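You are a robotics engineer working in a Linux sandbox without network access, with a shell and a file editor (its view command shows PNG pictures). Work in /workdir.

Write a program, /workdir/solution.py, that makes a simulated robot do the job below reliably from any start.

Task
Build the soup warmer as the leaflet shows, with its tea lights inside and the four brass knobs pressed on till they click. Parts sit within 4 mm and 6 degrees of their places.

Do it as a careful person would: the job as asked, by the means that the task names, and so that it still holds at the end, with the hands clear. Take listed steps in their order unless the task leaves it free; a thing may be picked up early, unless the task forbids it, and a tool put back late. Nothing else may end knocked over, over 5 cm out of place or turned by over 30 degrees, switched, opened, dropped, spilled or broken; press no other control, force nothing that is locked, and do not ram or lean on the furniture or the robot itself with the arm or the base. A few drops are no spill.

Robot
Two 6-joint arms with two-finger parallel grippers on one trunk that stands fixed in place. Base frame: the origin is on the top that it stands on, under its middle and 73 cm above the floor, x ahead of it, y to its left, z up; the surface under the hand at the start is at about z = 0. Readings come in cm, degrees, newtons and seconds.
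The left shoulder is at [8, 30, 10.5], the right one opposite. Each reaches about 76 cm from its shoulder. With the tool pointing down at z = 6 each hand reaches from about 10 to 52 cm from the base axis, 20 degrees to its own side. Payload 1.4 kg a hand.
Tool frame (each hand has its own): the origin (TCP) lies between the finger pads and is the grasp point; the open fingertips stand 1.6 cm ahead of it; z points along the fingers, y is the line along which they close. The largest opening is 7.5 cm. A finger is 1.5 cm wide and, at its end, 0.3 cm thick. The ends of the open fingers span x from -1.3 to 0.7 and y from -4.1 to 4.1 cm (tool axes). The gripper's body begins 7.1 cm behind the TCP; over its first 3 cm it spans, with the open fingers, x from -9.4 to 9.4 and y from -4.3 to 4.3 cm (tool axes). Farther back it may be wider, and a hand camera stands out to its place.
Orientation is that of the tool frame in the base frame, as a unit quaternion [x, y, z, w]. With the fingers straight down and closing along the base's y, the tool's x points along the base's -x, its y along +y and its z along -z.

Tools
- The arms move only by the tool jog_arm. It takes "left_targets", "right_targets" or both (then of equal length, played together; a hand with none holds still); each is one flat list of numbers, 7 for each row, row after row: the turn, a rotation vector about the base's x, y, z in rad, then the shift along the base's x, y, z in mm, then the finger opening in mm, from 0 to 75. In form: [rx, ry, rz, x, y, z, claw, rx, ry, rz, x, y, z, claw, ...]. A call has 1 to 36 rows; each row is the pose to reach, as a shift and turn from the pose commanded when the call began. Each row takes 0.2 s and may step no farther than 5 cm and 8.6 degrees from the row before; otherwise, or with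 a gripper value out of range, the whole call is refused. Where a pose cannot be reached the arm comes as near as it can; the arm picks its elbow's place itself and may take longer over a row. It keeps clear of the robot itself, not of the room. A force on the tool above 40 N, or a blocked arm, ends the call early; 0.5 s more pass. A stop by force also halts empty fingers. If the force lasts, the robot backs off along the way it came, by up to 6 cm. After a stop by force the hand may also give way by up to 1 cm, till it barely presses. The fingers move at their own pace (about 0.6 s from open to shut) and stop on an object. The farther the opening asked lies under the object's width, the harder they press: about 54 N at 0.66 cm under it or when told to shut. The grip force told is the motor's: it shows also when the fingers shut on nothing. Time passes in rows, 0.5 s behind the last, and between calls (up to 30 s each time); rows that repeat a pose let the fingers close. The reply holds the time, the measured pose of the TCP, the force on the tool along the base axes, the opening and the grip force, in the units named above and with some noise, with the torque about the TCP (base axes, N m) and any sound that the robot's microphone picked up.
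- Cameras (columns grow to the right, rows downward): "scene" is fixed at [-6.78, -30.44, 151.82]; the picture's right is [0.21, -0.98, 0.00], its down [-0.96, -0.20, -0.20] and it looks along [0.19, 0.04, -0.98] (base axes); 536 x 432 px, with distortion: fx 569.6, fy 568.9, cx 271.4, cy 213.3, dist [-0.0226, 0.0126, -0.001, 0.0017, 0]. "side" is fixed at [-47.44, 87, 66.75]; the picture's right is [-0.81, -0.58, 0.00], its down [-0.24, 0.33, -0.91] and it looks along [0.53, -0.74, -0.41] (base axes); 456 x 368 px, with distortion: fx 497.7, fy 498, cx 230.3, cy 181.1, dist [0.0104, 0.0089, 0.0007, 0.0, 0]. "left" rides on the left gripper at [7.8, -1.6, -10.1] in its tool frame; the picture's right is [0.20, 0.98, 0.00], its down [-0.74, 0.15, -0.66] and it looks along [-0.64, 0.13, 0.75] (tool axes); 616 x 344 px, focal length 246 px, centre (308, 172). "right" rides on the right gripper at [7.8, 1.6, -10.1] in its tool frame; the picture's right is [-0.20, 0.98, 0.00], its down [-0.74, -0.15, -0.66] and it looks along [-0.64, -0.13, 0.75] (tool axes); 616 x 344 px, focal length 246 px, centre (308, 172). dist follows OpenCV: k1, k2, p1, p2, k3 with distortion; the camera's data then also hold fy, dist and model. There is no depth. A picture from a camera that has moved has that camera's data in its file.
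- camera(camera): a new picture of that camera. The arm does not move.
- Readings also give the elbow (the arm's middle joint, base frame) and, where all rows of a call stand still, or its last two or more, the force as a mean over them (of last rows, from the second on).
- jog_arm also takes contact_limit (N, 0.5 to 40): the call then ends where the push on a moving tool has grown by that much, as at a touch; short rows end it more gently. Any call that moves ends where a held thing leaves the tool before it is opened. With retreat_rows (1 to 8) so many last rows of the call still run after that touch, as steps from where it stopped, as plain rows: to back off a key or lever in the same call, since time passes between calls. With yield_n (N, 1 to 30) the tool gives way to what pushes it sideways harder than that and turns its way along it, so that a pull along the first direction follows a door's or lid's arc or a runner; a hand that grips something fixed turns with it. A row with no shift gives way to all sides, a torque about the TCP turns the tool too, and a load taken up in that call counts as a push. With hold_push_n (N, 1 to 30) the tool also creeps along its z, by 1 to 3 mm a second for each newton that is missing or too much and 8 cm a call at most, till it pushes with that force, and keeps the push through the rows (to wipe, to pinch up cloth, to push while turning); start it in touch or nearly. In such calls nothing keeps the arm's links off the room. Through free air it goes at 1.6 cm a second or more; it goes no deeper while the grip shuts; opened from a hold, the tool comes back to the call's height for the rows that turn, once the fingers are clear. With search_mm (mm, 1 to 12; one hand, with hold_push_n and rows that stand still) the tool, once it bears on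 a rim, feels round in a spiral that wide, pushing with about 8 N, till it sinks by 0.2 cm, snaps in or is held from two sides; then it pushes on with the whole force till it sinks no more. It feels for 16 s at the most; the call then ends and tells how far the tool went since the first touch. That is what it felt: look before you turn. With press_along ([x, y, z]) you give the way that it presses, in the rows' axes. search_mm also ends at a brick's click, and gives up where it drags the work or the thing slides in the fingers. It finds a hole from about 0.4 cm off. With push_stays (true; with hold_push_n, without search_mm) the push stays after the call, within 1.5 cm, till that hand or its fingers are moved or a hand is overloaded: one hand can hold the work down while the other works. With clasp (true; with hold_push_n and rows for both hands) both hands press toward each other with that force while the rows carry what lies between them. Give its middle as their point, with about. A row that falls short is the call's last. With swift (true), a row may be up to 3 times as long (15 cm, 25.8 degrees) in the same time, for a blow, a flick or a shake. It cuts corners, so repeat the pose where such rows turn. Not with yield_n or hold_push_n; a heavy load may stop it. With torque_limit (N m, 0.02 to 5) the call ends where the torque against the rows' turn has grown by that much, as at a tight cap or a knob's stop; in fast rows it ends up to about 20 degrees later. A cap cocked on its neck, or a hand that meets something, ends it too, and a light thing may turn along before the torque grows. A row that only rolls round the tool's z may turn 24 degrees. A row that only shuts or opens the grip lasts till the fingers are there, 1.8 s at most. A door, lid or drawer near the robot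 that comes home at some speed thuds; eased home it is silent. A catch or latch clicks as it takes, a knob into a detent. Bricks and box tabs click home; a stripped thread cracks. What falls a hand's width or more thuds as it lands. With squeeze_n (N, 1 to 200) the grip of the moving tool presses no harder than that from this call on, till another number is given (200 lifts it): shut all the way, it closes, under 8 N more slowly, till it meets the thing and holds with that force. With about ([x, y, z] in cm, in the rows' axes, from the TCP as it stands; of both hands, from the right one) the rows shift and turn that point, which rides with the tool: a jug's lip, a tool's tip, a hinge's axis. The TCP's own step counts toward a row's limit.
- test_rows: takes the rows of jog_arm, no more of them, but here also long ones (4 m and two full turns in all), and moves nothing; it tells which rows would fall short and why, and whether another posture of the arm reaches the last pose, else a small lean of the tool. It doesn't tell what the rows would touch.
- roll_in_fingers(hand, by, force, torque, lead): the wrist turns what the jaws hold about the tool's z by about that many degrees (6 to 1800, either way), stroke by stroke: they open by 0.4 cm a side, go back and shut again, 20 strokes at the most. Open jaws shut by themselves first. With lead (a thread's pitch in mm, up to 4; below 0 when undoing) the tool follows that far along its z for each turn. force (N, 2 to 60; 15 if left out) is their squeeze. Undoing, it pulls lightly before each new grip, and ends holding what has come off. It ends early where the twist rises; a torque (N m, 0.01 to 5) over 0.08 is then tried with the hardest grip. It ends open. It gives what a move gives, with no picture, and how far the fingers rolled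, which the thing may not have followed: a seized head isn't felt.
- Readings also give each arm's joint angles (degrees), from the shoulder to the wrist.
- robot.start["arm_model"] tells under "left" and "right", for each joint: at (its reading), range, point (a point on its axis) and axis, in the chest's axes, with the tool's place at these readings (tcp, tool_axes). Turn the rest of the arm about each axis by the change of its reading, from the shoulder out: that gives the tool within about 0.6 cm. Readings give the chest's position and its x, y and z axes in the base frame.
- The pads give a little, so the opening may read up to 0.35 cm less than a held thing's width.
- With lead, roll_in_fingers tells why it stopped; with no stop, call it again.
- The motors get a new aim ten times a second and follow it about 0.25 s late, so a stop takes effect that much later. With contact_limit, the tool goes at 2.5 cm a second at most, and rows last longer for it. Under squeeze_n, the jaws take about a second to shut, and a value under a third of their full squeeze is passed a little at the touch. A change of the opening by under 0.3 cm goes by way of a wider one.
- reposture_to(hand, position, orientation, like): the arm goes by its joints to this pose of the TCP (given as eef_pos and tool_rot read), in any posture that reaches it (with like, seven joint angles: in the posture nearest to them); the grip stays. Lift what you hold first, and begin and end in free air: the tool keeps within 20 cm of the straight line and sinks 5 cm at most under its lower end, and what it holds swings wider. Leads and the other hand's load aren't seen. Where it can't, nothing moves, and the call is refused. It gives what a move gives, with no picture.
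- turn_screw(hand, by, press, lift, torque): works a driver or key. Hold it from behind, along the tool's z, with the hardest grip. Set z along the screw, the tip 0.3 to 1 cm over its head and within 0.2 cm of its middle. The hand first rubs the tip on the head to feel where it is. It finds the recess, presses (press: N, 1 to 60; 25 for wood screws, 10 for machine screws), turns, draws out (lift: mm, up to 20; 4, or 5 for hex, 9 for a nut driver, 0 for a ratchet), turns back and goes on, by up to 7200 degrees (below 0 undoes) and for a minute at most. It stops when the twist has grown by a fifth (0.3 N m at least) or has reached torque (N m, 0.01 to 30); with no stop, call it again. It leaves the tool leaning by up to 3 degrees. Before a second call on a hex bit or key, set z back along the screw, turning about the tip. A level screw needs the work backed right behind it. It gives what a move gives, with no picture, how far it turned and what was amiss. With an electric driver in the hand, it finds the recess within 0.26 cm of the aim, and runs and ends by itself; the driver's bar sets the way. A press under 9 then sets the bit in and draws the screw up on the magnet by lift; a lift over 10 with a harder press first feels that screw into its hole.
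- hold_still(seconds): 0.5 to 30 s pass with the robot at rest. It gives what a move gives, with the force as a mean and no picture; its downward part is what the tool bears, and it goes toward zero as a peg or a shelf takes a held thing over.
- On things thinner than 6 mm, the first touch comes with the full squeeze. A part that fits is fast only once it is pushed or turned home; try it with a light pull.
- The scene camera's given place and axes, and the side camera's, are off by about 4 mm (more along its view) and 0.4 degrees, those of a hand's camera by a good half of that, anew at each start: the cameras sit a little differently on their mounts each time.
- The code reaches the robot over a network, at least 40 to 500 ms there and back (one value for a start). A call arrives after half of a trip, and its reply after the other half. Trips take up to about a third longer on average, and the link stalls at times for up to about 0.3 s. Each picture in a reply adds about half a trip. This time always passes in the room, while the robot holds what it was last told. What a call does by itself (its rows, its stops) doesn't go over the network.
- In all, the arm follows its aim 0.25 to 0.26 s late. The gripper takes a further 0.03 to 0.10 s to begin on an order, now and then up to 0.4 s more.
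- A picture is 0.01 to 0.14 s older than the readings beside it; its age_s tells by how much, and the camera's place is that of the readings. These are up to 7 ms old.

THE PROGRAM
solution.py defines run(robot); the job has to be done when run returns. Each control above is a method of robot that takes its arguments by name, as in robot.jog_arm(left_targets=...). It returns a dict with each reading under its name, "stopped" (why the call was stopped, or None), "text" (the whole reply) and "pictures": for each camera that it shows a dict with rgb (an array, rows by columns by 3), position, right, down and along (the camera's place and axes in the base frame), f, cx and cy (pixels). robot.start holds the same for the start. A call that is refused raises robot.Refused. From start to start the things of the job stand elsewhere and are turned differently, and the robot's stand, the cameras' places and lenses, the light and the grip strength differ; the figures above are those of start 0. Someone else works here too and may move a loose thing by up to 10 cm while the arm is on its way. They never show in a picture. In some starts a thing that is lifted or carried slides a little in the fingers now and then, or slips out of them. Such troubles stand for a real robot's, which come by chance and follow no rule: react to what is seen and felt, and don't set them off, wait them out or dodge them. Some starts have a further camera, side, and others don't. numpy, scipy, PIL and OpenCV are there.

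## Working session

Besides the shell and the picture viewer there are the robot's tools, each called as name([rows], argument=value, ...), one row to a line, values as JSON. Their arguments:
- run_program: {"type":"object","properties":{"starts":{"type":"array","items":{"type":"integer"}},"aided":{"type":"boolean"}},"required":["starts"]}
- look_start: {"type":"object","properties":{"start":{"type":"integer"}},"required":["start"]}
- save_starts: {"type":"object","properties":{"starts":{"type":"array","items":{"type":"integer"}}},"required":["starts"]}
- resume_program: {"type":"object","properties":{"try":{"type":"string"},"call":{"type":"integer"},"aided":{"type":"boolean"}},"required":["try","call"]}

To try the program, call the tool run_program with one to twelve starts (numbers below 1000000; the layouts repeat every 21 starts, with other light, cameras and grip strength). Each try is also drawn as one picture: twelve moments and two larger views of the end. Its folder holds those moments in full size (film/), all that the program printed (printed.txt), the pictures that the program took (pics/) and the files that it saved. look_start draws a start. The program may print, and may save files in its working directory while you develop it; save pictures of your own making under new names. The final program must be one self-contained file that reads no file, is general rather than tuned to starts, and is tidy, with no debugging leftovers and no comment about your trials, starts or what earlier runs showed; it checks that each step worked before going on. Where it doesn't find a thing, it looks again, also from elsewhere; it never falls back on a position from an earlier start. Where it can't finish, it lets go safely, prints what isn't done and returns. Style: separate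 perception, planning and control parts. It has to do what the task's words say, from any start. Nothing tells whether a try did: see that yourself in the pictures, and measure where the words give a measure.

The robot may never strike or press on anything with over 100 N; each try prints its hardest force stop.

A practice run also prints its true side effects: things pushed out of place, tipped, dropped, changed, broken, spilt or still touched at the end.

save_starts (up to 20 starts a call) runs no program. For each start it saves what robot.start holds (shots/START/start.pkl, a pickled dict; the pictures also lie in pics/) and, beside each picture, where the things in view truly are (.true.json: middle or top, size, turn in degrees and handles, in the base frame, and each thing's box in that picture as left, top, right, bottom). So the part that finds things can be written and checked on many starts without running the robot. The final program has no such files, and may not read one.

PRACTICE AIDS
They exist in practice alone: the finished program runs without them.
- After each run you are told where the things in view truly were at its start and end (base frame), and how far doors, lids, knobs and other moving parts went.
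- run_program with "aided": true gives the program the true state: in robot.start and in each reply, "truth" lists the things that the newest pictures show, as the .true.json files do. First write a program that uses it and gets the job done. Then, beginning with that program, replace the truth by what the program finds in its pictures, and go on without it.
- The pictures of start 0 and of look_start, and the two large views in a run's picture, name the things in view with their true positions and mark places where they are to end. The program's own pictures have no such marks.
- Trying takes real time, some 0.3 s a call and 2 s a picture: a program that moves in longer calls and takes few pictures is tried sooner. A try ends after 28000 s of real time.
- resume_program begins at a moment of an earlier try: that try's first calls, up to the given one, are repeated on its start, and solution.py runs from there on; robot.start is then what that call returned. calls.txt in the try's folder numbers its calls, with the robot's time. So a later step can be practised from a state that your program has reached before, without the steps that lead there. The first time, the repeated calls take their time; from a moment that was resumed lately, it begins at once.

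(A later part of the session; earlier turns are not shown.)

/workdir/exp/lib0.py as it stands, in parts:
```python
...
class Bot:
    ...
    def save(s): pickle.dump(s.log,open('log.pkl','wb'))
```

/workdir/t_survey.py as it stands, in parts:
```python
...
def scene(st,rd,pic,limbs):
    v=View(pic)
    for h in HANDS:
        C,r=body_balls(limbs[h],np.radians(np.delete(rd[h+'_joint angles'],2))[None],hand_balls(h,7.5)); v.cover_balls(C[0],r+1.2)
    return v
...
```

run_program(starts=[116,126,127,128,129,130,131,132,133,134,135], aided=true)

```text
start 116: the program ran to its end; ended at 996 s after 791 calls; force stops 1, the hardest at 40 N; side effects: none; picture: runs/035_start116/film.png
truly, at the start (base frame, cm): warmer base middle [30.0, -5.0, 4.8], turned -94.0 degrees; candle cup middle [2.9, 14.1, 0.9], turned 111.0 degrees; tea light middle [42.5, 6.6, 0.9], turned 161.0 degrees; candle cup middle [19.6, 44.8, 1.4], turned 20.0 degrees; tea light middle [20.0, 35.2, 1.8], turned -103.0 degrees; candle cup middle [9.1, -5.2, 0.9], turned 114.0 degrees; tea light middle [18.1, 20.0, 1.6], turned -174.0 degrees; long flower tile middle [44.2, -35.5, 3.7], turned -90.0 degrees; long flower tile middle [38.8, -35.5, 3.7], turned -90.0 degrees; short flower tile middle [33.0, -28.7, 3.7], turned -90.0 degrees; short flower tile middle [33.0, -42.3, 3.7], turned -90.0 degrees; warmer grate middle [38.5, 29.3, 2.4], turned -90.0 degrees; brass corner knob middle [16.8, -4.4, 0.9], turned -166.0 degrees; brass corner knob middle [41.3, -14.9, 0.9], turned 170.0 degrees; brass corner knob middle [14.0, -30.9, 0.9], turned -153.0 degrees; beech board middle [32.5, 29.3, 1.1], turned -90.0 degrees
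truly, at the end (base frame, cm): warmer base middle [30.0, -5.0, 4.8], turned -94.0 degrees; candle cup middle [30.0, -4.9, 2.7], turned 90.0 degrees; tea light middle [29.9, -4.9, 3.1], turned 142.0 degrees; candle cup middle [30.5, 1.1, 2.7], turned -125.0 degrees; tea light middle [30.5, 0.9, 3.1], turned 156.0 degrees; candle cup middle [29.5, -11.1, 2.7], turned 109.0 degrees; tea light middle [29.5, -11.1, 3.1], turned 104.0 degrees; long flower tile middle [24.5, -4.6, 4.6], turned 86.0 degrees; long flower tile middle [35.5, -5.4, 4.6], turned 86.0 degrees; short flower tile middle [30.7, 4.9, 4.6], turned 176.0 degrees; short flower tile middle [29.4, -15.0, 4.6], turned -4.0 degrees; warmer grate middle [29.9, -5.1, 8.1], turned -94.0 degrees; brass corner knob middle [34.8, -15.3, 9.4], turned 129.0 degrees; brass corner knob middle [25.2, 5.3, 9.4], turned -165.0 degrees; brass corner knob middle [36.2, 4.6, 9.4], turned 159.0 degrees; brass corner knob middle [23.8, -14.6, 9.4], turned 169.0 degrees
seated 15 calls 791 time 996.4 cpu 106 |

start 126: the program ran to its end; ended at 1173 s after 815 calls; force stops 0; side effects: none; picture: runs/035_start126/film.png
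truly, at the start (base frame, cm): warmer base middle [34.6, -21.0, 4.8], turned 117.0 degrees; candle cup middle [3.2, 11.3, 0.9], turned -143.0 degrees; tea light middle [28.0, 6.2, 1.8], turned -43.0 degrees; candle cup middle [12.4, -2.8, 0.9], turned 93.0 degrees; tea light middle [17.6, -26.6, 0.9], turned -106.0 degrees; candle cup middle [13.0, 4.9, 0.9], turned 152.0 degrees; tea light middle [25.6, 24.0, 1.8], turned 24.0 degrees; long flower tile middle [44.2, -50.5, 3.7], turned -90.0 degrees; long flower tile middle [38.8, -50.5, 3.7], turned -90.0 degrees; short flower tile middle [33.0, -43.7, 3.7], turned -90.0 degrees; short flower tile middle [33.0, -57.3, 3.7], turned -90.0 degrees; warmer grate middle [39.0, 10.5, 2.4], turned -90.0 degrees; brass corner knob middle [20.6, -69.2, 1.1], turned -4.0 degrees; brass corner knob middle [10.0, -41.6, 0.9], turned -99.0 degrees; brass corner knob middle [49.8, -46.5, 0.9], turned 95.0 degrees; brass corner knob middle [29.5, -62.7, 1.8], turned 15.0 degrees
truly, at the end (base frame, cm): warmer base middle [34.7, -21.0, 4.8], turned 117.0 degrees; candle cup middle [34.6, -20.9, 2.7], turned -101.0 degrees; tea light middle [37.4, -26.6, 3.1], turned -105.0 degrees; candle cup middle [37.4, -26.5, 2.7], turned 30.0 degrees; tea light middle [34.6, -21.0, 3.1], turned -107.0 degrees; candle cup middle [32.1, -15.6, 2.7], turned 132.0 degrees; tea light middle [31.9, -15.6, 3.1], turned -57.0 degrees; long flower tile middle [39.6, -18.6, 4.6], turned -63.0 degrees; long flower tile middle [29.8, -23.5, 4.6], turned -63.0 degrees; short flower tile middle [39.1, -30.0, 4.6], turned 27.0 degrees; short flower tile middle [30.2, -12.1, 4.6], turned 27.0 degrees; warmer grate middle [34.8, -21.1, 8.1], turned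 -63.0 degrees; brass corner knob middle [35.1, -9.6, 9.4], turned -19.0 degrees; brass corner knob middle [44.1, -27.5, 9.4], turned -103.0 degrees; brass corner knob middle [25.2, -14.6, 9.4], turned 152.0 degrees; brass corner knob middle [34.2, -32.4, 9.4], turned 58.0 degrees
seated 15 calls 815 time 1172.5 cpu 99 |

start 127: the program ran to its end; ended at 1051 s after 879 calls; force stops 0; side effects: none; picture: runs/035_start127/film.png
truly, at the start (base frame, cm): warmer base middle [38.4, 20.1, 4.8], turned -90.0 degrees; candle cup middle [5.6, 59.8, 0.9], turned 49.0 degrees; tea light middle [12.4, 46.4, 0.9], turned 116.0 degrees; candle cup middle [14.5, 24.9, 0.9], turned -168.0 degrees; tea light middle [16.9, 67.9, 0.9], turned -2.0 degrees; candle cup middle [20.7, 49.3, 1.8], turned 124.0 degrees; tea light middle [18.7, 17.2, 0.9], turned 103.0 degrees; long flower tile middle [44.2, -10.5, 3.7], turned -90.0 degrees; long flower tile middle [38.8, -10.5, 3.7], turned -90.0 degrees; short flower tile middle [33.0, -3.7, 3.7], turned -90.0 degrees; short flower tile middle [33.0, -17.3, 3.7], turned -90.0 degrees; warmer grate middle [39.0, 50.5, 2.4], turned -90.0 degrees; brass corner knob middle [44.1, 6.5, 0.9], turned -151.0 degrees; brass corner knob middle [57.9, -10.9, 0.9], turned -133.0 degrees; brass corner knob middle [7.9, -0.2, 0.9], turned 60.0 degrees; brass corner knob middle [32.2, -25.5, 1.3], turned 128.0 degrees
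truly, at the end (base frame, cm): warmer base middle [38.4, 20.1, 4.8], turned -90.0 degrees; candle cup middle [38.4, 26.0, 2.7], turned -12.0 degrees; tea light middle [38.3, 25.9, 3.1], turned -4.0 degrees; candle cup middle [38.3, 20.1, 2.7], turned -168.0 degrees; tea light middle [38.3, 14.2, 3.1], turned -95.0 degrees; candle cup middle [38.4, 14.1, 2.7], turned 46.0 degrees; tea light middle [38.2, 20.1, 3.1], turned 118.0 degrees; long flower tile middle [33.0, 20.1, 4.6], turned -90.0 degrees; long flower tile middle [43.9, 20.1, 4.6], turned -90.0 degrees; short flower tile middle [38.4, 10.0, 4.6], turned 0.0 degrees; short flower tile middle [38.5, 30.0, 4.6], turned 0.0 degrees; warmer grate middle [38.5, 20.1, 8.1], turned -90.0 degrees; brass corner knob middle [43.9, 30.1, 9.4], turned 14.0 degrees; brass corner knob middle [43.9, 10.1, 9.4], turned -103.0 degrees; brass corner knob middle [32.9, 30.1, 9.4], turned 149.0 degrees; brass corner knob middle [32.9, 10.1, 9.4], turned -85.0 degrees
seated 15 calls 879 time 1051.2 cpu 118 |

start 128: the program ran to its end; ended at 1333 s after 808 calls; force stops 0; side effects: none; picture: runs/035_start128/film.png
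truly, at the start (base frame, cm): warmer base middle [32.3, 2.2, 4.8], turned -87.0 degrees; candle cup middle [21.7, 40.4, 1.8], turned 83.0 degrees; tea light middle [25.4, 33.1, 1.8], turned 68.0 degrees; candle cup middle [36.2, 51.4, 0.9], turned -147.0 degrees; tea light middle [9.4, 13.3, 0.9], turned -9.0 degrees; candle cup middle [19.1, 22.5, 1.8], turned -32.0 degrees; tea light middle [16.5, -8.6, 0.9], turned -57.0 degrees; long flower tile middle [44.2, -30.5, 3.7], turned -90.0 degrees; long flower tile middle [38.8, -30.5, 3.7], turned -90.0 degrees; short flower tile middle [33.0, -23.7, 3.7], turned -90.0 degrees; short flower tile middle [33.0, -37.3, 3.7], turned -90.0 degrees; warmer grate middle [39.0, 30.5, 2.4], turned -90.0 degrees; brass corner knob middle [42.1, -17.1, 1.8], turned 78.0 degrees; brass corner knob middle [19.4, 8.4, 0.9], turned -148.0 degrees; brass corner knob middle [15.9, -1.3, 0.9], turned -15.0 degrees; brass corner knob middle [20.1, -45.7, 1.3], turned -170.0 degrees
truly, at the end (base frame, cm): warmer base middle [32.3, 2.2, 4.8], turned -87.0 degrees; candle cup middle [31.9, 8.2, 2.7], turned -3.0 degrees; tea light middle [31.8, 8.1, 3.1], turned 10.0 degrees; candle cup middle [32.3, 2.1, 2.7], turned 125.0 degrees; tea light middle [32.3, 2.1, 3.1], turned -8.0 degrees; candle cup middle [32.5, -3.9, 2.7], turned -75.0 degrees; tea light middle [32.5, -3.9, 3.1], turned -71.0 degrees; long flower tile middle [26.9, 2.0, 4.6], turned 93.0 degrees; long flower tile middle [37.9, 2.5, 4.6], turned 93.0 degrees; short flower tile middle [32.9, -7.8, 4.6], turned -178.0 degrees; short flower tile middle [32.0, 12.1, 4.6], turned 3.0 degrees; warmer grate middle [32.3, 2.2, 8.1], turned -88.0 degrees; brass corner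 knob middle [38.3, -7.6, 9.4], turned 95.0 degrees; brass corner knob middle [26.4, 11.9, 9.4], turned -117.0 degrees; brass corner knob middle [27.3, -8.1, 9.4], turned -43.0 degrees; brass corner knob middle [37.4, 12.4, 9.4], turned -31.0 degrees
seated 15 calls 808 time 1332.9 cpu 99 |

start 129: the program ran to its end; ended at 55 s after 18 calls; force stops 0; side effects: none; picture: runs/035_start129/film.png
truly, at the start (base frame, cm): warmer base middle [36.7, 21.1, 4.8], turned -74.0 degrees; candle cup middle [12.2, 42.0, 0.9], turned -82.0 degrees; tea light middle [27.0, 50.3, 1.8], turned 1.0 degrees; candle cup middle [20.7, 14.0, 0.9], turned -9.0 degrees; tea light middle [5.6, 48.2, 0.9], turned -160.0 degrees; candle cup middle [19.6, 69.2, 0.9], turned -49.0 degrees; tea light middle [30.4, 70.1, 0.9], turned 73.0 degrees; long flower tile middle [42.5, -9.3, 3.7], turned -91.0 degrees; long flower tile middle [37.1, -9.2, 3.7], turned -91.0 degrees; short flower tile middle [31.5, -2.2, 3.7], turned -91.0 degrees; short flower tile middle [31.1, -15.8, 3.7], turned -91.0 degrees; warmer grate middle [39.0, 50.5, 2.4], turned -90.0 degrees; brass corner knob middle [21.5, -29.8, 0.9], turned 32.0 degrees; brass corner knob middle [58.0, -2.9, 0.9], turned 29.0 degrees; brass corner knob middle [51.4, -10.6, 0.9], turned -86.0 degrees; brass corner knob middle [27.7, -1.9, 1.8], turned 89.0 degrees
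truly, at the end (base frame, cm): warmer base middle [36.7, 21.1, 4.8], turned -74.0 degrees; candle cup middle [12.2, 42.0, 0.9], turned -82.0 degrees; tea light middle [27.0, 50.3, 1.8], turned 1.0 degrees; candle cup middle [20.7, 14.0, 0.9], turned -9.0 degrees; tea light middle [5.6, 48.2, 0.9], turned -160.0 degrees; candle cup middle [19.6, 69.2, 0.9], turned -49.0 degrees; tea light middle [30.4, 70.1, 0.9], turned 73.0 degrees; long flower tile middle [42.5, -9.3, 3.7], turned -91.0 degrees; long flower tile middle [37.1, -9.2, 3.7], turned -91.0 degrees; short flower tile middle [31.5, -2.2, 3.7], turned -91.0 degrees; short flower tile middle [31.1, -15.8, 3.7], turned -91.0 degrees; warmer grate middle [39.0, 50.5, 2.4], turned -90.0 degrees; brass corner knob middle [21.5, -29.8, 0.9], turned 32.0 degrees; brass corner knob middle [58.0, -2.9, 0.9], turned 29.0 degrees; brass corner knob middle [51.4, -10.6, 0.9], turned -86.0 degrees; brass corner knob middle [27.7, -1.9, 1.8], turned 89.0 degrees
Not done, because the base, the grate or the tiles were not found. Still to be fitted: 3 x cup, 3 x tea light, 2 x long tile, 2 x short tile, 1 x grate, 4 x knob.
seated 0 calls 18 time 54.9 cpu 35 | 18 the base, the grate or the tiles were not found

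start 130: the program ran to its end; ended at 1223 s after 922 calls; force stops 0; side effects: none; picture: runs/035_start130/film.png
truly, at the start (base frame, cm): warmer base middle [33.0, -10.0, 4.8], turned -90.0 degrees; candle cup middle [12.5, 18.0, 0.9], turned -144.0 degrees; tea light middle [22.6, 20.2, 1.8], turned 139.0 degrees; candle cup middle [20.6, 1.5, 0.9], turned -36.0 degrees; tea light middle [35.0, 36.1, 1.3], turned -57.0 degrees; candle cup middle [25.1, 29.4, 1.8], turned 42.0 degrees; tea light middle [30.8, 5.0, 1.3], turned 90.0 degrees; long flower tile middle [44.2, -40.5, 3.7], turned -90.0 degrees; long flower tile middle [38.8, -40.5, 3.7], turned -90.0 degrees; short flower tile middle [33.0, -33.7, 3.7], turned -90.0 degrees; short flower tile middle [33.0, -47.3, 3.7], turned -90.0 degrees; warmer grate middle [39.0, 20.5, 2.4], turned -90.0 degrees; brass corner knob middle [14.4, -11.6, 0.9], turned -64.0 degrees; brass corner knob middle [15.1, -53.4, 0.9], turned -102.0 degrees; brass corner knob middle [32.3, -55.5, 1.3], turned 118.0 degrees; brass corner knob middle [42.0, -25.5, 1.3], turned -54.0 degrees
truly, at the end (base frame, cm): warmer base middle [33.0, -10.0, 4.8], turned -90.0 degrees; candle cup middle [33.0, -16.1, 2.7], turned 125.0 degrees; tea light middle [33.0, -3.9, 3.1], turned 109.0 degrees; candle cup middle [33.0, -10.0, 2.7], turned -98.0 degrees; tea light middle [32.9, -10.1, 3.1], turned 153.0 degrees; candle cup middle [33.0, -3.9, 2.7], turned -18.0 degrees; tea light middle [33.1, -16.2, 3.1], turned 45.0 degrees; long flower tile middle [38.5, -9.9, 4.6], turned 90.0 degrees; long flower tile middle [27.5, -9.9, 4.6], turned 90.0 degrees; short flower tile middle [33.0, 0.0,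 4.6], turned 0.0 degrees; warmer grate middle [33.0, -10.0, 8.1], turned -90.0 degrees; brass corner knob middle [27.5, -20.0, 9.4], turned -108.0 degrees; brass corner knob middle [38.5, 0.0, 9.4], turned -45.0 degrees; brass corner knob middle [27.5, 0.0, 9.4], turned -101.0 degrees; brass corner knob middle [38.5, -20.0, 9.4], turned 132.0 degrees; beech board middle [33.0, -40.5, 1.3], turned -90.0 degrees
seated 15 calls 922 time 1222.8 cpu 121 |

start 131: the program ran to its end; ended at 1196 s after 961 calls; force stops 0; side effects: none; picture: runs/035_start131/film.png
truly, at the start (base frame, cm): warmer base middle [32.6, -21.6, 4.8], turned 6.0 degrees; candle cup middle [25.9, 18.1, 1.8], turned 158.0 degrees; tea light middle [15.6, -6.6, 0.9], turned 92.0 degrees; candle cup middle [21.2, 3.1, 1.8], turned 25.0 degrees; tea light middle [15.6, -15.5, 0.9], turned 159.0 degrees; candle cup middle [9.6, 1.3, 0.9], turned 142.0 degrees; tea light middle [15.0, 16.5, 0.9], turned 45.0 degrees; long flower tile middle [42.8, -50.2, 3.7], turned -93.0 degrees; long flower tile middle [37.4, -49.9, 3.7], turned -93.0 degrees; short flower tile middle [32.0, -42.8, 3.7], turned -93.0 degrees; short flower tile middle [31.2, -56.4, 3.7], turned -93.0 degrees; warmer grate middle [39.0, 10.5, 2.4], turned -90.0 degrees; brass corner knob middle [24.0, -59.2, 1.8], turned -123.0 degrees; brass corner knob middle [31.5, -68.5, 0.9], turned 108.0 degrees; brass corner knob middle [16.8, -26.8, 0.9], turned 98.0 degrees; brass corner knob middle [12.0, -49.5, 0.9], turned -54.0 degrees
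truly, at the end (base frame, cm): warmer base middle [32.6, -21.6, 4.8], turned 6.0 degrees; candle cup middle [26.6, -22.1, 2.7], turned 88.0 degrees; tea light middle [26.5, -22.2, 3.1], turned 37.0 degrees; candle cup middle [32.7, -21.6, 2.7], turned -14.0 degrees; tea light middle [32.7, -21.6, 3.1], turned 76.0 degrees; candle cup middle [38.5, -21.0, 2.7], turned 134.0 degrees; tea light middle [38.5, -21.0, 3.1], turned -71.0 degrees; long flower tile middle [32.0, -16.2, 4.6], turned 6.0 degrees; long flower tile middle [33.2, -27.1, 4.6], turned 6.0 degrees; short flower tile middle [42.6, -20.5, 4.6], turned 96.0 degrees; short flower tile middle [22.6, -22.7, 4.6], turned 96.0 degrees; warmer grate middle [32.5, -21.6, 8.1], turned 6.0 degrees; brass corner knob middle [23.2, -28.1, 9.4], turned -57.0 degrees; brass corner knob middle [43.1, -26.1, 9.4], turned -170.0 degrees; brass corner knob middle [42.0, -15.2, 9.4], turned -59.0 degrees; brass corner knob middle [22.1, -17.2, 9.4], turned 73.0 degrees
seated 15 calls 961 time 1195.7 cpu 107 | 241 a cup does not go into its seat

start 132: the program ran to its end; ended at 1011 s after 762 calls; force stops 1, the hardest at 40 N; side effects: none; picture: runs/035_start132/film.png
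truly, at the start (base frame, cm): warmer base middle [24.7, -10.5, 4.8], turned -168.0 degrees; candle cup middle [19.7, 41.4, 0.9], turned 160.0 degrees; tea light middle [24.6, 5.3, 1.5], turned 142.0 degrees; candle cup middle [1.0, 12.5, 0.9], turned -68.0 degrees; tea light middle [18.7, 17.1, 1.8], turned -19.0 degrees; candle cup middle [38.1, 41.1, 0.9], turned -151.0 degrees; tea light middle [20.8, 23.2, 1.8], turned 92.0 degrees; long flower tile middle [44.2, -40.5, 3.7], turned -90.0 degrees; long flower tile middle [38.8, -40.5, 3.7], turned -90.0 degrees; short flower tile middle [33.0, -33.7, 3.7], turned -90.0 degrees; short flower tile middle [33.0, -47.3, 3.7], turned -90.0 degrees; warmer grate middle [38.2, 19.8, 2.4], turned -91.0 degrees; brass corner knob middle [20.7, -46.8, 1.8], turned 30.0 degrees; brass corner knob middle [29.1, -28.2, 1.8], turned -30.0 degrees; brass corner knob middle [15.7, -25.4, 0.9], turned -40.0 degrees; brass corner knob middle [19.9, -58.8, 0.9], turned -177.0 degrees
truly, at the end (base frame, cm): warmer base middle [24.7, -10.5, 4.8], turned -168.0 degrees; candle cup middle [24.7, -10.4, 2.7], turned 37.0 degrees; tea light middle [30.7, -9.3, 3.1], turned 106.0 degrees; candle cup middle [30.7, -9.3, 2.7], turned -105.0 degrees; tea light middle [19.0, -11.7, 3.1], turned -52.0 degrees; candle cup middle [18.9, -11.7, 2.7], turned 145.0 degrees; tea light middle [24.8, -10.3, 3.1], turned 29.0 degrees; long flower tile middle [23.6, -5.1, 4.6], turned 12.0 degrees; long flower tile middle [25.9, -15.8, 4.6], turned 12.0 degrees; short flower tile middle [34.6, -8.3, 4.6], turned 102.0 degrees; short flower tile middle [14.9, -12.6, 4.6], turned 102.0 degrees; warmer grate middle [24.8, -10.5, 8.1], turned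 -168.0 degrees; brass corner knob middle [13.8, -7.3, 9.4], turned 163.0 degrees; brass corner knob middle [35.7, -13.8, 9.4], turned -3.0 degrees; brass corner knob middle [16.1, -18.0, 9.4], turned 121.0 degrees; brass corner knob middle [33.3, -3.0, 9.4], turned -59.0 degrees
seated 15 calls 762 time 1010.8 cpu 95 |

start 133: the program ran to its end; ended at 1246 s after 909 calls; force stops 0; side effects: none; picture: runs/035_start133/film.png
truly, at the start (base frame, cm): warmer base middle [28.6, -13.9, 4.8], turned -82.0 degrees; candle cup middle [31.4, 35.8, 0.9], turned -33.0 degrees; tea light middle [15.0, -11.3, 0.9], turned -33.0 degrees; candle cup middle [5.1, -9.6, 0.9], turned -91.0 degrees; tea light middle [22.9, 30.5, 1.4], turned -19.0 degrees; candle cup middle [16.2, 5.0, 1.8], turned -120.0 degrees; tea light middle [4.4, 14.2, 0.9], turned 91.0 degrees; long flower tile middle [39.2, -45.5, 3.7], turned -90.0 degrees; long flower tile middle [33.8, -45.5, 3.7], turned -90.0 degrees; short flower tile middle [28.0, -38.7, 3.7], turned -90.0 degrees; short flower tile middle [28.0, -52.3, 3.7], turned -90.0 degrees; warmer grate middle [34.0, 15.5, 2.4], turned -90.0 degrees; brass corner knob middle [26.9, -66.9, 0.9], turned 173.0 degrees; brass corner knob middle [13.0, -22.5, 0.9], turned -56.0 degrees; brass corner knob middle [34.2, -26.5, 1.1], turned -175.0 degrees; brass corner knob middle [13.2, -60.6, 0.9], turned 179.0 degrees
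truly, at the end (base frame, cm): warmer base middle [28.6, -13.9, 4.8], turned -82.0 degrees; candle cup middle [29.4, -19.9, 2.7], turned 142.0 degrees; tea light middle [28.7, -14.1, 3.1], turned -37.0 degrees; candle cup middle [27.7, -8.0, 2.7], turned -53.0 degrees; tea light middle [27.5, -8.1, 3.1], turned -166.0 degrees; candle cup middle [28.7, -14.0, 2.7], turned -156.0 degrees; tea light middle [29.4, -20.0, 3.1], turned 53.0 degrees; long flower tile middle [34.1, -13.1, 4.6], turned 98.0 degrees; long flower tile middle [23.2, -14.7, 4.6], turned 98.0 degrees; short flower tile middle [30.1, -23.8, 4.6], turned 8.0 degrees; short flower tile middle [27.2, -4.0, 4.6], turned 8.0 degrees; warmer grate middle [28.7, -13.9, 8.1], turned -82.0 degrees; brass corner knob middle [35.5, -23.0, 9.4], turned -119.0 degrees; brass corner knob middle [32.6, -3.2, 9.4], turned -48.0 degrees; brass corner knob middle [24.6, -24.6, 9.4], turned -157.0 degrees; brass corner knob middle [21.7, -4.8, 9.4], turned -39.0 degrees
seated 15 calls 909 time 1245.9 cpu 124 |

start 134: the program ran to its end; ended at 1220 s after 956 calls; force stops 0; side effects: none; picture: runs/035_start134/film.png
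truly, at the start (base frame, cm): warmer base middle [34.3, -5.4, 4.8], turned -89.0 degrees; candle cup middle [19.7, 4.9, 0.9], turned -25.0 degrees; tea light middle [-0.3, 11.3, 0.9], turned 89.0 degrees; candle cup middle [19.6, 46.3, 0.9], turned 26.0 degrees; tea light middle [7.4, 10.3, 0.9], turned -64.0 degrees; candle cup middle [22.5, -11.2, 0.9], turned 74.0 degrees; tea light middle [39.1, 9.5, 0.9], turned -1.0 degrees; long flower tile middle [39.2, -35.5, 3.7], turned -90.0 degrees; long flower tile middle [33.8, -35.5, 3.7], turned -90.0 degrees; short flower tile middle [28.0, -28.7, 3.7], turned -90.0 degrees; short flower tile middle [28.0, -42.3, 3.7], turned -90.0 degrees; warmer grate middle [34.0, 25.5, 2.4], turned -90.0 degrees; brass corner knob middle [43.1, -34.4, 1.3], turned 131.0 degrees; brass corner knob middle [14.2, -24.6, 1.8], turned -140.0 degrees; brass corner knob middle [20.0, -52.9, 0.9], turned -24.0 degrees; brass corner knob middle [8.8, -43.3, 1.1], turned -93.0 degrees
truly, at the end (base frame, cm): warmer base middle [34.3, -5.4, 4.8], turned -89.0 degrees; candle cup middle [34.2, -5.5, 2.7], turned -55.0 degrees; tea light middle [34.4, -11.2, 3.1], turned 119.0 degrees; candle cup middle [34.2, 0.7, 2.7], turned -78.0 degrees; tea light middle [34.3, 0.8, 3.1], turned -48.0 degrees; candle cup middle [34.4, -11.3, 2.7], turned 46.0 degrees; tea light middle [34.1, -5.4, 3.1], turned 31.0 degrees; long flower tile middle [28.8, -5.5, 4.6], turned 91.0 degrees; long flower tile middle [39.8, -5.2, 4.6], turned 91.0 degrees; short flower tile middle [34.5, -15.4, 4.6], turned -179.0 degrees; short flower tile middle [34.1, 4.7, 4.6], turned 1.0 degrees; warmer grate middle [34.3, -5.3, 8.1], turned -89.0 degrees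; brass corner knob middle [29.0, -15.5, 9.4], turned 169.0 degrees; brass corner knob middle [40.0, -15.3, 9.4], turned 12.0 degrees; brass corner knob middle [28.6, 4.5, 9.4], turned 59.0 degrees; brass corner knob middle [39.6, 4.7, 9.4], turned 53.0 degrees
seated 15 calls 956 time 1220.3 cpu 153 | 756 a pose is out of reach

start 135: the program ran to its end; ended at 1298 s after 872 calls; force stops 0; side effects: none; picture: runs/035_start135/film.png
truly, at the start (base frame, cm): warmer base middle [33.5, -0.3, 4.8], turned -88.0 degrees; candle cup middle [28.2, 39.5, 1.8], turned -90.0 degrees; tea light middle [21.5, 5.0, 0.9], turned 14.0 degrees; candle cup middle [28.2, 30.5, 1.8], turned -90.0 degrees; tea light middle [17.6, 34.0, 1.4], turned 179.0 degrees; candle cup middle [18.6, -2.6, 0.9], turned -65.0 degrees; tea light middle [17.2, 17.3, 1.3], turned 171.0 degrees; long flower tile middle [44.2, -30.5, 3.7], turned -90.0 degrees; long flower tile middle [38.8, -30.5, 3.7], turned -90.0 degrees; short flower tile middle [33.0, -23.7, 3.7], turned -90.0 degrees; short flower tile middle [33.0, -37.3, 3.7], turned -90.0 degrees; warmer grate middle [39.0, 30.5, 2.4], turned -90.0 degrees; brass corner knob middle [23.6, -13.0, 0.9], turned -70.0 degrees; brass corner knob middle [51.8, -24.6, 0.9], turned 147.0 degrees; brass corner knob middle [12.4, 5.5, 0.9], turned 105.0 degrees; brass corner knob middle [14.1, -24.9, 0.9], turned -70.0 degrees
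truly, at the end (base frame, cm): warmer base middle [33.5, -0.4, 4.8], turned -88.0 degrees; candle cup middle [33.4, -0.3, 2.7], turned -178.0 degrees; tea light middle [33.0, 5.7, 3.1], turned 46.0 degrees; candle cup middle [33.1, 5.6, 2.7], turned -133.0 degrees; tea light middle [33.6, -6.6, 3.1], turned -34.0 degrees; candle cup middle [33.7, -6.4, 2.7], turned -77.0 degrees; tea light middle [33.3, -0.3, 3.1], turned 146.0 degrees; long flower tile middle [28.0, -0.6, 4.6], turned -88.0 degrees; long flower tile middle [39.0, -0.2, 4.6], turned -88.0 degrees; short flower tile middle [33.9, -10.4, 4.6], turned -178.0 degrees; short flower tile middle [33.2, 9.6, 4.6], turned 2.0 degrees; warmer grate middle [33.4, -0.3, 8.1], turned -88.0 degrees; brass corner knob middle [38.6, 9.8, 9.4], turned 45.0 degrees; brass corner knob middle [28.3, -10.5, 9.4], turned -106.0 degrees; brass corner knob middle [27.6, 9.5, 9.4], turned 137.0 degrees; brass corner knob middle [39.3, -10.2, 9.4], turned 84.0 degrees
seated 15 calls 872 time 1297.5 cpu 138 | 480 a short tile cannot be seated as it is held | 821 a knob does not go into its seat
```

```bash
cd /workdir; sed -n 1,135p src/40_survey.py; cut -c1-130 runs/035_start129/trace.txt | awk '{k=$4; if(c[$1 k]++<4) print}' | head -50
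```

```text
# =====================================================================================
# PERCEPTION: finding things on a map of the table that is laid out from the pictures
# =====================================================================================

CELL = 0.3
MAP = np.stack(np.meshgrid(np.arange(-6, 66, CELL), np.arange(-80, 80, CELL), [0.0], indexing="ij"), -1)[:, :, 0]

# What marks a round kind out: the weights of log red, green and blue in its cue, five radii from its core
# outward, the cue's fall across its edge, the unevenness that it may have, and its excess over the table.
Sign = namedtuple("Sign", "weights radii fall unevenness excess least")
SIGNS = {CUPS: Sign((1, -1, 0), (1.2, 1.6, 2.0, 2.6, 3.2), 0.25, 2, 0.3, 0.55),
         LIGHTS: Sign((-2.5, 0, 3.5), (0.7, 1.1, 1.5, 1.9, 2.3), 0.15, 0.3, 0, 0.7),
         KNOBS: Sign((0, 1, -1), (0, 0.3, 0.6, 1.3, 1.8), 0.25, 2, 0.3, 0.7)}


def map_distances(place):
    return np.hypot(MAP[..., 0] - place[0], MAP[..., 1] - place[1])


def lay_flat(view, image, heights, hiders=()):
    """A map of an image of the view as if all things lay at these heights, and where on it the view can tell."""
    points = MAP + UP * np.asarray(heights)[..., None]
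    steep = np.linalg.norm((points - view.eye)[..., :2], axis=-1) < 1.5 * (view.eye[2] - points[..., 2])
    seen = np.zeros(MAP.shape[:2], bool)
    seen[steep] = view.sees(points[steep], hiders)
    return sample(image, view.project(points)), seen


def mean_under(values, seen, stencil, share):
    """The mean of the seen values under a stencil at each cell; not-a-number where too few are seen."""
    stencil = stencil.astype(np.float32) / stencil.sum()
    total, weight = (cv2.filter2D(layer, -1, stencil, borderType=cv2.BORDER_CONSTANT)
                     for layer in (values * seen, seen))
    return total / np.where(weight > share, weight, np.nan)


def peaks(scores, least, spacing):
    """The cells at which the scores peak, the highest first."""
    scores, found = np.nan_to_num(scores, nan=-9), []
    while len(found) < 10 and scores.max() > least:
        found.append(np.unravel_index(scores.argmax(), scores.shape))
        scores[map_distances(MAP[found[-1]]) < spacing] = -9
    return found


def seek(views, shape, height, cue, yaws, band):
    """Up to three poses at which the shape's cross-section at a height stands out from a band round it."""
    layers = [lay_flat(view, view.cue(cue), height) for view in views]
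    seen = sum(layer[1].astype(np.float32) for layer in layers)
    values, seen = sum(layer[0] * layer[1] for layer in layers) / np.maximum(seen, 1), np.minimum(seen, 1)
    reach = math.ceil((shape.radius + band[1]) / CELL)
    points = np.mgrid[-reach:reach + 1, -reach:reach + 1, 0:1][..., 0].transpose(1, 2, 0) * CELL
    level = np.clip(0, shape.low[2] + 0.1, shape.high[2] - 0.1)
    scores = []
    for yaw in yaws:
        distances = shape.distance(carry(pose(UP * level, yaw=-yaw), points.reshape(-1, 3))).reshape(points.shape[:2])
        inside, round_it = distances < CELL / 2, (distances > band[0]) & (distances < band[1])
        contrast = mean_under(values, seen, inside, 0.6) - mean_under(values, seen, round_it, 0.5)
        scores.append(np.nan_to_num(contrast, nan=-9))
    best, turns = np.max(scores, 0), np.argmax(scores, 0)
    return [pose(MAP[cell] + UP * (height - level), yaw=yaws[turns[cell]]) for cell in peaks(best, 0.05, 15)[:3]]


def lookalikes(shape, frame):
    """The poses that a sighting may stand for: the grate's bars can be mistaken for one another."""
    return [frame @ pose((bars * BAR_PITCH, 0, 0)) for bars in ((0, -1, 1, -2, 2) if shape is GRATE else (0,))]


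def find(views, shape, guesses):
    """The level pose near one of the guesses at which the shape's edges show best, or None."""
    fits = [fit(shape, frame, views, (1, 1, 0.01, 0.01, 0.01, 3), 5)
            for guess in guesses for frame in lookalikes(shape, guess)]
    fits = [found for found in fits if found.support > 0.55 and found.count > 180]
    return max(fits, key=lambda found: found.support).frame if fits else None


def spot_scores(logs, bare, sign):
    """How much each cell of a map of log colours looks like the middle of a round part.

    Bare marks the cells of the table itself. The score is not-a-number where too little is seen.
    """
    values, rays = logs @ np.float32(sign.weights), []
    for way in circle(12):
        shifts = [np.c_[np.eye(2), -way[1::-1] * radius / CELL] for radius in sign.radii]
        core, inner, edge, beyond, outer = (cv2.warpAffine(values, shift, values.shape[::-1], borderValue=np.nan)
                                            for shift in shifts)
        fall = np.fmax(edge - outer, (inner + edge - beyond - outer) / 2)
        rays.append(np.clip(fall / sign.fall, -0.5, 1) - np.minimum(abs(core - inner) / sign.unevenness, 1))
    count = np.isfinite(rays).sum(0)
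    scores = np.nansum(rays, 0) / np.sqrt(12 * np.where(count < 7, np.nan, count))
    if bare.sum() > 300:
        tints = values - 0.6 * sum(sign.weights) * logs[..., 2]   # less swayed by shadow than the cue itself
        cores = mean_under(np.nan_to_num(tints), np.float32(np.isfinite(tints)), np.ones((5, 5)), 0.01)
        scores -= np.clip((np.median(tints[bare]) + sign.excess - cores) / 0.3, 0, 1)
    return scores


class Chart:
    """Keeps the world's list of round parts up to date with every picture of the table.

    For each kind it holds the blend of all views' scores and the best score of a close view. Its
    urge says how much each cell is in need of a close view.
    """

    def __init__(self, world):
        self.world, self.rejected, self.lenience = world, [], 0
        self.blends, self.bests = ({kind: np.full(MAP.shape[:2], np.nan) for kind in SIGNS} for _ in range(2))
        self.urge = np.ones(MAP.shape[:2])

    def add(self, view, trust):
        """Blends a view in; trust is its share against what was seen before."""
        world, ground = self.world, self.world.ground(MAP)
        hiders = [solid for solid in world.hiders() if not isinstance(solid[0], Lathe)] + world.built()
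        colours, seen = lay_flat(view, view.colours, ground + 1.5, hiders)
        seen &= world.on_table(MAP, 0.5)
        close = (map_distances(view.eye) < 1.2 * view.eye[2]) & (view.eye[2] < 45)
        self.urge *= np.where(cv2.blur(np.float32(seen), (13, 13)) < 0.6, 1, np.where(close, 0.1, 0.85))
        logs = np.where(seen[..., None], np.log(np.maximum(colours, 0) + 15), np.float32(np.nan))
        for kind, old in self.blends.items():
            if world.empty_seats(kind):
                new = np.where(world.on_table(MAP, 2), spot_scores(logs, seen & (ground == 0), SIGNS[kind]), np.nan)
                self.blends[kind] = np.where(np.isnan(old), new, old + trust * np.nan_to_num(new - old))
                self.bests[kind] = np.fmax(self.bests[kind], np.where(close, new, np.nan))
        self.list_spots()

    def forget(self, thing):
        """Notes that a part is not at its place any more."""
        self.world.loose = [other for other in self.world.loose if other is not thing]
        if thing.kind.round:
            distances = map_distances(thing.frame[:3, 3])
            self.blends[thing.kind][distances < 1.8] = self.bests[thing.kind][distances < 2.5] = 0
            self.list_spots()

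    def reject(self, thing):
        """Notes that a spot turned out to hold no such part; the second time it is given up."""
[0 0s] survey
[6 8s]    f0 BASE sup 0.82 n934 d1.3 at [36.37 21.3   0.  ] T0 moved [ 0.7 -1.   0.   0.  -0.   3.7]
[6 8s]    f1 BASE sup 0.09 n528 d1.8 at [-4.82 -2.11 -0.  ] T0 moved [-12.2  -7.1  -0.   -0.    0.    3.4]
[6 8s]    f2 BASE sup 0.20 n555 d2.5 at [ 8.9  27.85 -0.  ] T0 moved [  8.   -7.5  -0.    0.   -0.  -11.9]
[6 8s]    f3 GRATE sup 0.20 n1540 d1.4 at [28.44  3.79  2.4 ] T0 moved [-0.6 -2.1 -0.   0.   0.   1. ]
[6 8s]    f4 GRATE sup 0.20 n1540 d1.4 at [28.26 -0.23  2.4 ] T0 moved [-0.3 -2.3 -0.  -0.   0.   4.2]
[6 8s]    f5 GRATE sup 0.17 n1532 d1.4 at [28.31  7.77  2.4 ] T0 moved [-4.  -2.2  0.   0.  -0.   2.4]
[6 8s]    f6 GRATE sup 0.23 n1530 d1.3 at [28.27 -4.15  2.4 ] T0 moved [ 1.9 -1.6 -0.  -0.   0.   4. ]
[6 8s]    f18 RACK sup 0.21 n444 d1.5 at [38.35 -9.53  3.7 ] T0 moved [-3.5 -0.3  0.   0.  -0.  -2.2]
[6 8s]    f19 RACK sup 0.08 n295 d3.4 at [21.14 70.71  3.7 ] T0 moved [-1.6 -4.9 -0.  -0.  -0.   1. ]
[6 8s]    f20 RACK sup 0.13 n500 d1.9 at [28.89 25.47  3.7 ] T0 moved [0.9 4.7 0.  0.  0.  0.3]
[9 18s]    f21 BASE sup 0.82 n1205 d1.1 at [36.39 21.29  0.  ] T0 moved [ 0.9 -1.1  0.   0.  -0.   3.7]
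[9 18s]    f22 BASE sup 0.10 n780 d1.5 at [-4.86 -2.25 -0.  ] T0 moved [-12.6  -8.5  -0.   -0.    0.    4.8]
[9 18s]    f23 BASE sup 0.20 n784 d2.4 at [ 8.9  27.86 -0.  ] T0 moved [  8.   -7.4  -0.    0.   -0.  -11.9]
[9 18s]    f24 GRATE sup 0.19 n2308 d1.1 at [28.44  3.77  2.4 ] T0 moved [-0.6 -2.3 -0.   0.   0.   1.1]
[9 18s]    f25 GRATE sup 0.19 n2310 d1.1 at [28.22 -0.27  2.4 ] T0 moved [-0.7 -2.7 -0.  -0.   0.   5. ]
[9 18s]    f26 GRATE sup 0.16 n2290 d1.1 at [28.31  7.75  2.4 ] T0 moved [-4.  -2.4  0.   0.   0.   2.4]
[9 18s]    f27 GRATE sup 0.23 n2296 d1.1 at [28.28 -4.17  2.4 ] T0 moved [ 2.  -1.9 -0.  -0.   0.   4. ]
[9 18s]    f39 RACK sup 0.24 n666 d1.3 at [38.46 -9.72  3.7 ] T0 moved [-2.4 -2.2  0.   0.  -0.  -3.1]
[9 18s]    f40 RACK sup 0.08 n320 d3.6 at [21.21 70.95  3.7 ] T0 moved [-0.9 -2.5 -0.   0.  -0.   0.6]
[9 18s]    f41 RACK sup 0.18 n210 d2.3 at [33.63 61.83  3.7 ] T0 moved [12.3 23.3  0.   0.   0.   1. ]
[12 30s]    f42 BASE sup 0.82 n1728 d0.9 at [36.38 21.3   0.  ] T0 moved [ 0.8 -1.   0.   0.  -0.   3.7]
[12 30s]    f43 BASE sup 0.10 n1028 d1.3 at [-4.87 -2.29 -0.  ] T0 moved [-12.7  -8.9  -0.   -0.    0.    5.3]
[12 30s]    f44 BASE sup 0.19 n1001 d2.4 at [ 8.9  27.88 -0.  ] T0 moved [  2.  -10.2  -0.    0.   -0.   -5.9]
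[12 30s]    f45 GRATE sup 0.59 n550 d1.3 at [38.79 50.95  2.4 ] T0 moved [ 9.9  4.5  0.   0.   0.  -5.2]
[12 30s]    f46 GRATE sup 0.61 n632 d1.4 at [39.02 47.    2.4 ] T0 moved [ 6.   4.5  0.   0.   0.  -8.3]
[12 30s]    f47 GRATE sup 0.39 n405 d1.4 at [38.41 54.93  2.4 ] T0 moved [12.4  4.8 -0.  -0.   0.  -1.7]
[12 30s]    f48 GRATE sup 0.38 n1018 d1.2 at [39.48 43.    2.4 ] T0 moved [ 4.3  4.  -0.  -0.   0.  -4.6]
[12 30s]    f60 RACK sup 0.27 n888 d1.1 at [38.44 -9.91  3.7 ] T0 moved [-2.6 -4.1  0.   0.  -0.  -3. ]
[12 30s]    f61 RACK sup 0.26 n175 d1.9 at [39.43 49.9   3.7 ] T0 moved [13.3 15.   0.  -0.  -0.  -2.7]
[12 30s]    f62 RACK sup 0.09 n355 d2.7 at [20.74 70.54  3.7 ] T0 moved [-5.6 -6.6 -0.  -0.  -0.   3.1]
[15 40s]    f63 BASE sup 0.82 n2216 d0.8 at [36.38 21.29  0.  ] T0 moved [ 0.8 -1.1  0.   0.  -0.   3.7]
[15 40s]    f64 BASE sup 0.10 n1286 d1.2 at [-4.88 -2.33 -0.  ] T0 moved [-12.8  -9.3  -0.   -0.    0.    5.6]
[15 40s]    f65 BASE sup 0.36 n715 d1.2 at [38.94 50.56  0.  ] T0 moved [-0.6 -2.4  0.   0.  -0.   0.4]
[15 40s]    f66 GRATE sup 0.75 n1034 d1.1 at [38.99 51.03  2.4 ] T0 moved [ 2.9  2.3 -0.  -0.  -0.  -0.3]
[15 40s]    f67 GRATE sup 0.61 n1205 d1.2 at [39.02 47.04  2.4 ] T0 moved [ 3.2  2.4  0.   0.   0.  -0.7]
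[15 40s]    f68 GRATE sup 0.53 n811 d1.2 at [38.97 54.99  2.4 ] T0 moved [ 2.7  1.9 -0.  -0.   0.  -0.5]
[15 40s]    f69 GRATE sup 0.48 n1623 d1.1 at [39.01 43.07  2.4 ] T0 moved [ 3.1  2.7 -0.   0.  -0.  -0.7]
[15 40s]    f81 RACK sup 0.26 n1110 d1.0 at [38.42 -9.86  3.7 ] T0 moved [-2.8 -3.6  0.   0.  -0.  -3. ]
[15 40s]    f82 RACK sup 0.18 n317 d1.8 at [37.61 49.41  3.7 ] T0 moved [-1.9  1.1 -0.  -0.  -0.   0.1]
[15 40s]    f83 RACK sup 0.11 n383 d2.3 at [20.68 70.4   3.7 ] T0 moved [-3.2 -8.  -0.  -0.  -0.   2.6]
[18 55s]    f84 BASE sup 0.82 n2446 d0.8 at [36.38 21.29  0.  ] T0 moved [ 0.8 -1.1  0.   0.  -0.   3.7]
[18 55s]    f85 BASE sup 0.10 n1542 d1.1 at [-4.89 -2.34 -0.  ] T0 moved [-12.9  -9.4  -0.   -0.    0.    5.7]
[18 55s]    f86 BASE sup 0.36 n715 d1.2 at [38.94 50.56  0.  ] T0 moved [-0.6 -2.4  0.   0.  -0.   0.4]
[18 55s]    f87 GRATE sup 0.75 n1034 d1.1 at [38.99 51.03  2.4 ] T0 moved [ 2.9  2.3 -0.  -0.  -0.  -0.3]
[18 55s]    f88 GRATE sup 0.61 n1205 d1.2 at [39.02 47.04  2.4 ] T0 moved [ 3.2  2.4  0.   0.   0.  -0.7]
[18 55s]    f89 GRATE sup 0.53 n811 d1.2 at [38.97 54.99  2.4 ] T0 moved [ 2.7  1.9 -0.  -0.   0.  -0.5]
[18 55s]    f90 GRATE sup 0.48 n1623 d1.1 at [39.01 43.07  2.4 ] T0 moved [ 3.1  2.7 -0.   0.  -0.  -0.7]
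[18 55s]    f102 RACK sup 0.24 n1332 d0.9 at [38.48 -9.64  3.7 ] T0 moved [-2.2 -1.4  0.   0.  -0.  -3.3]
[18 55s]    f103 RACK sup 0.18 n317 d1.8 at [37.61 49.41  3.7 ] T0 moved [-1.9  1.1 -0.  -0.  -0.   0.1]
```

```bash
cd /workdir; ls runs/035_start129/pics/*scene.png; python3 - <<'E'
from PIL import Image
import glob
f=sorted(glob.glob('runs/035_start129/pics/*scene.png'))
ims=[Image.open(x) for x in (f[2],f[-2])]
W,H=ims[0].size
o=Image.new('RGB',(W*2,H))
for i,m in enumerate(ims): o.paste(m,(i*W,0))
o=o.resize((int(W*2*1.4),int(H*1.4)),Image.LANCZOS)
o.save('v/a.png')
E
```

```text
runs/035_start129/pics/000_scene.png
runs/035_start129/pics/001_scene.png
runs/035_start129/pics/007_scene.png
runs/035_start129/pics/011_scene.png
runs/035_start129/pics/015_scene.png
runs/035_start129/pics/019_scene.png
runs/035_start129/pics/023_scene.png
```

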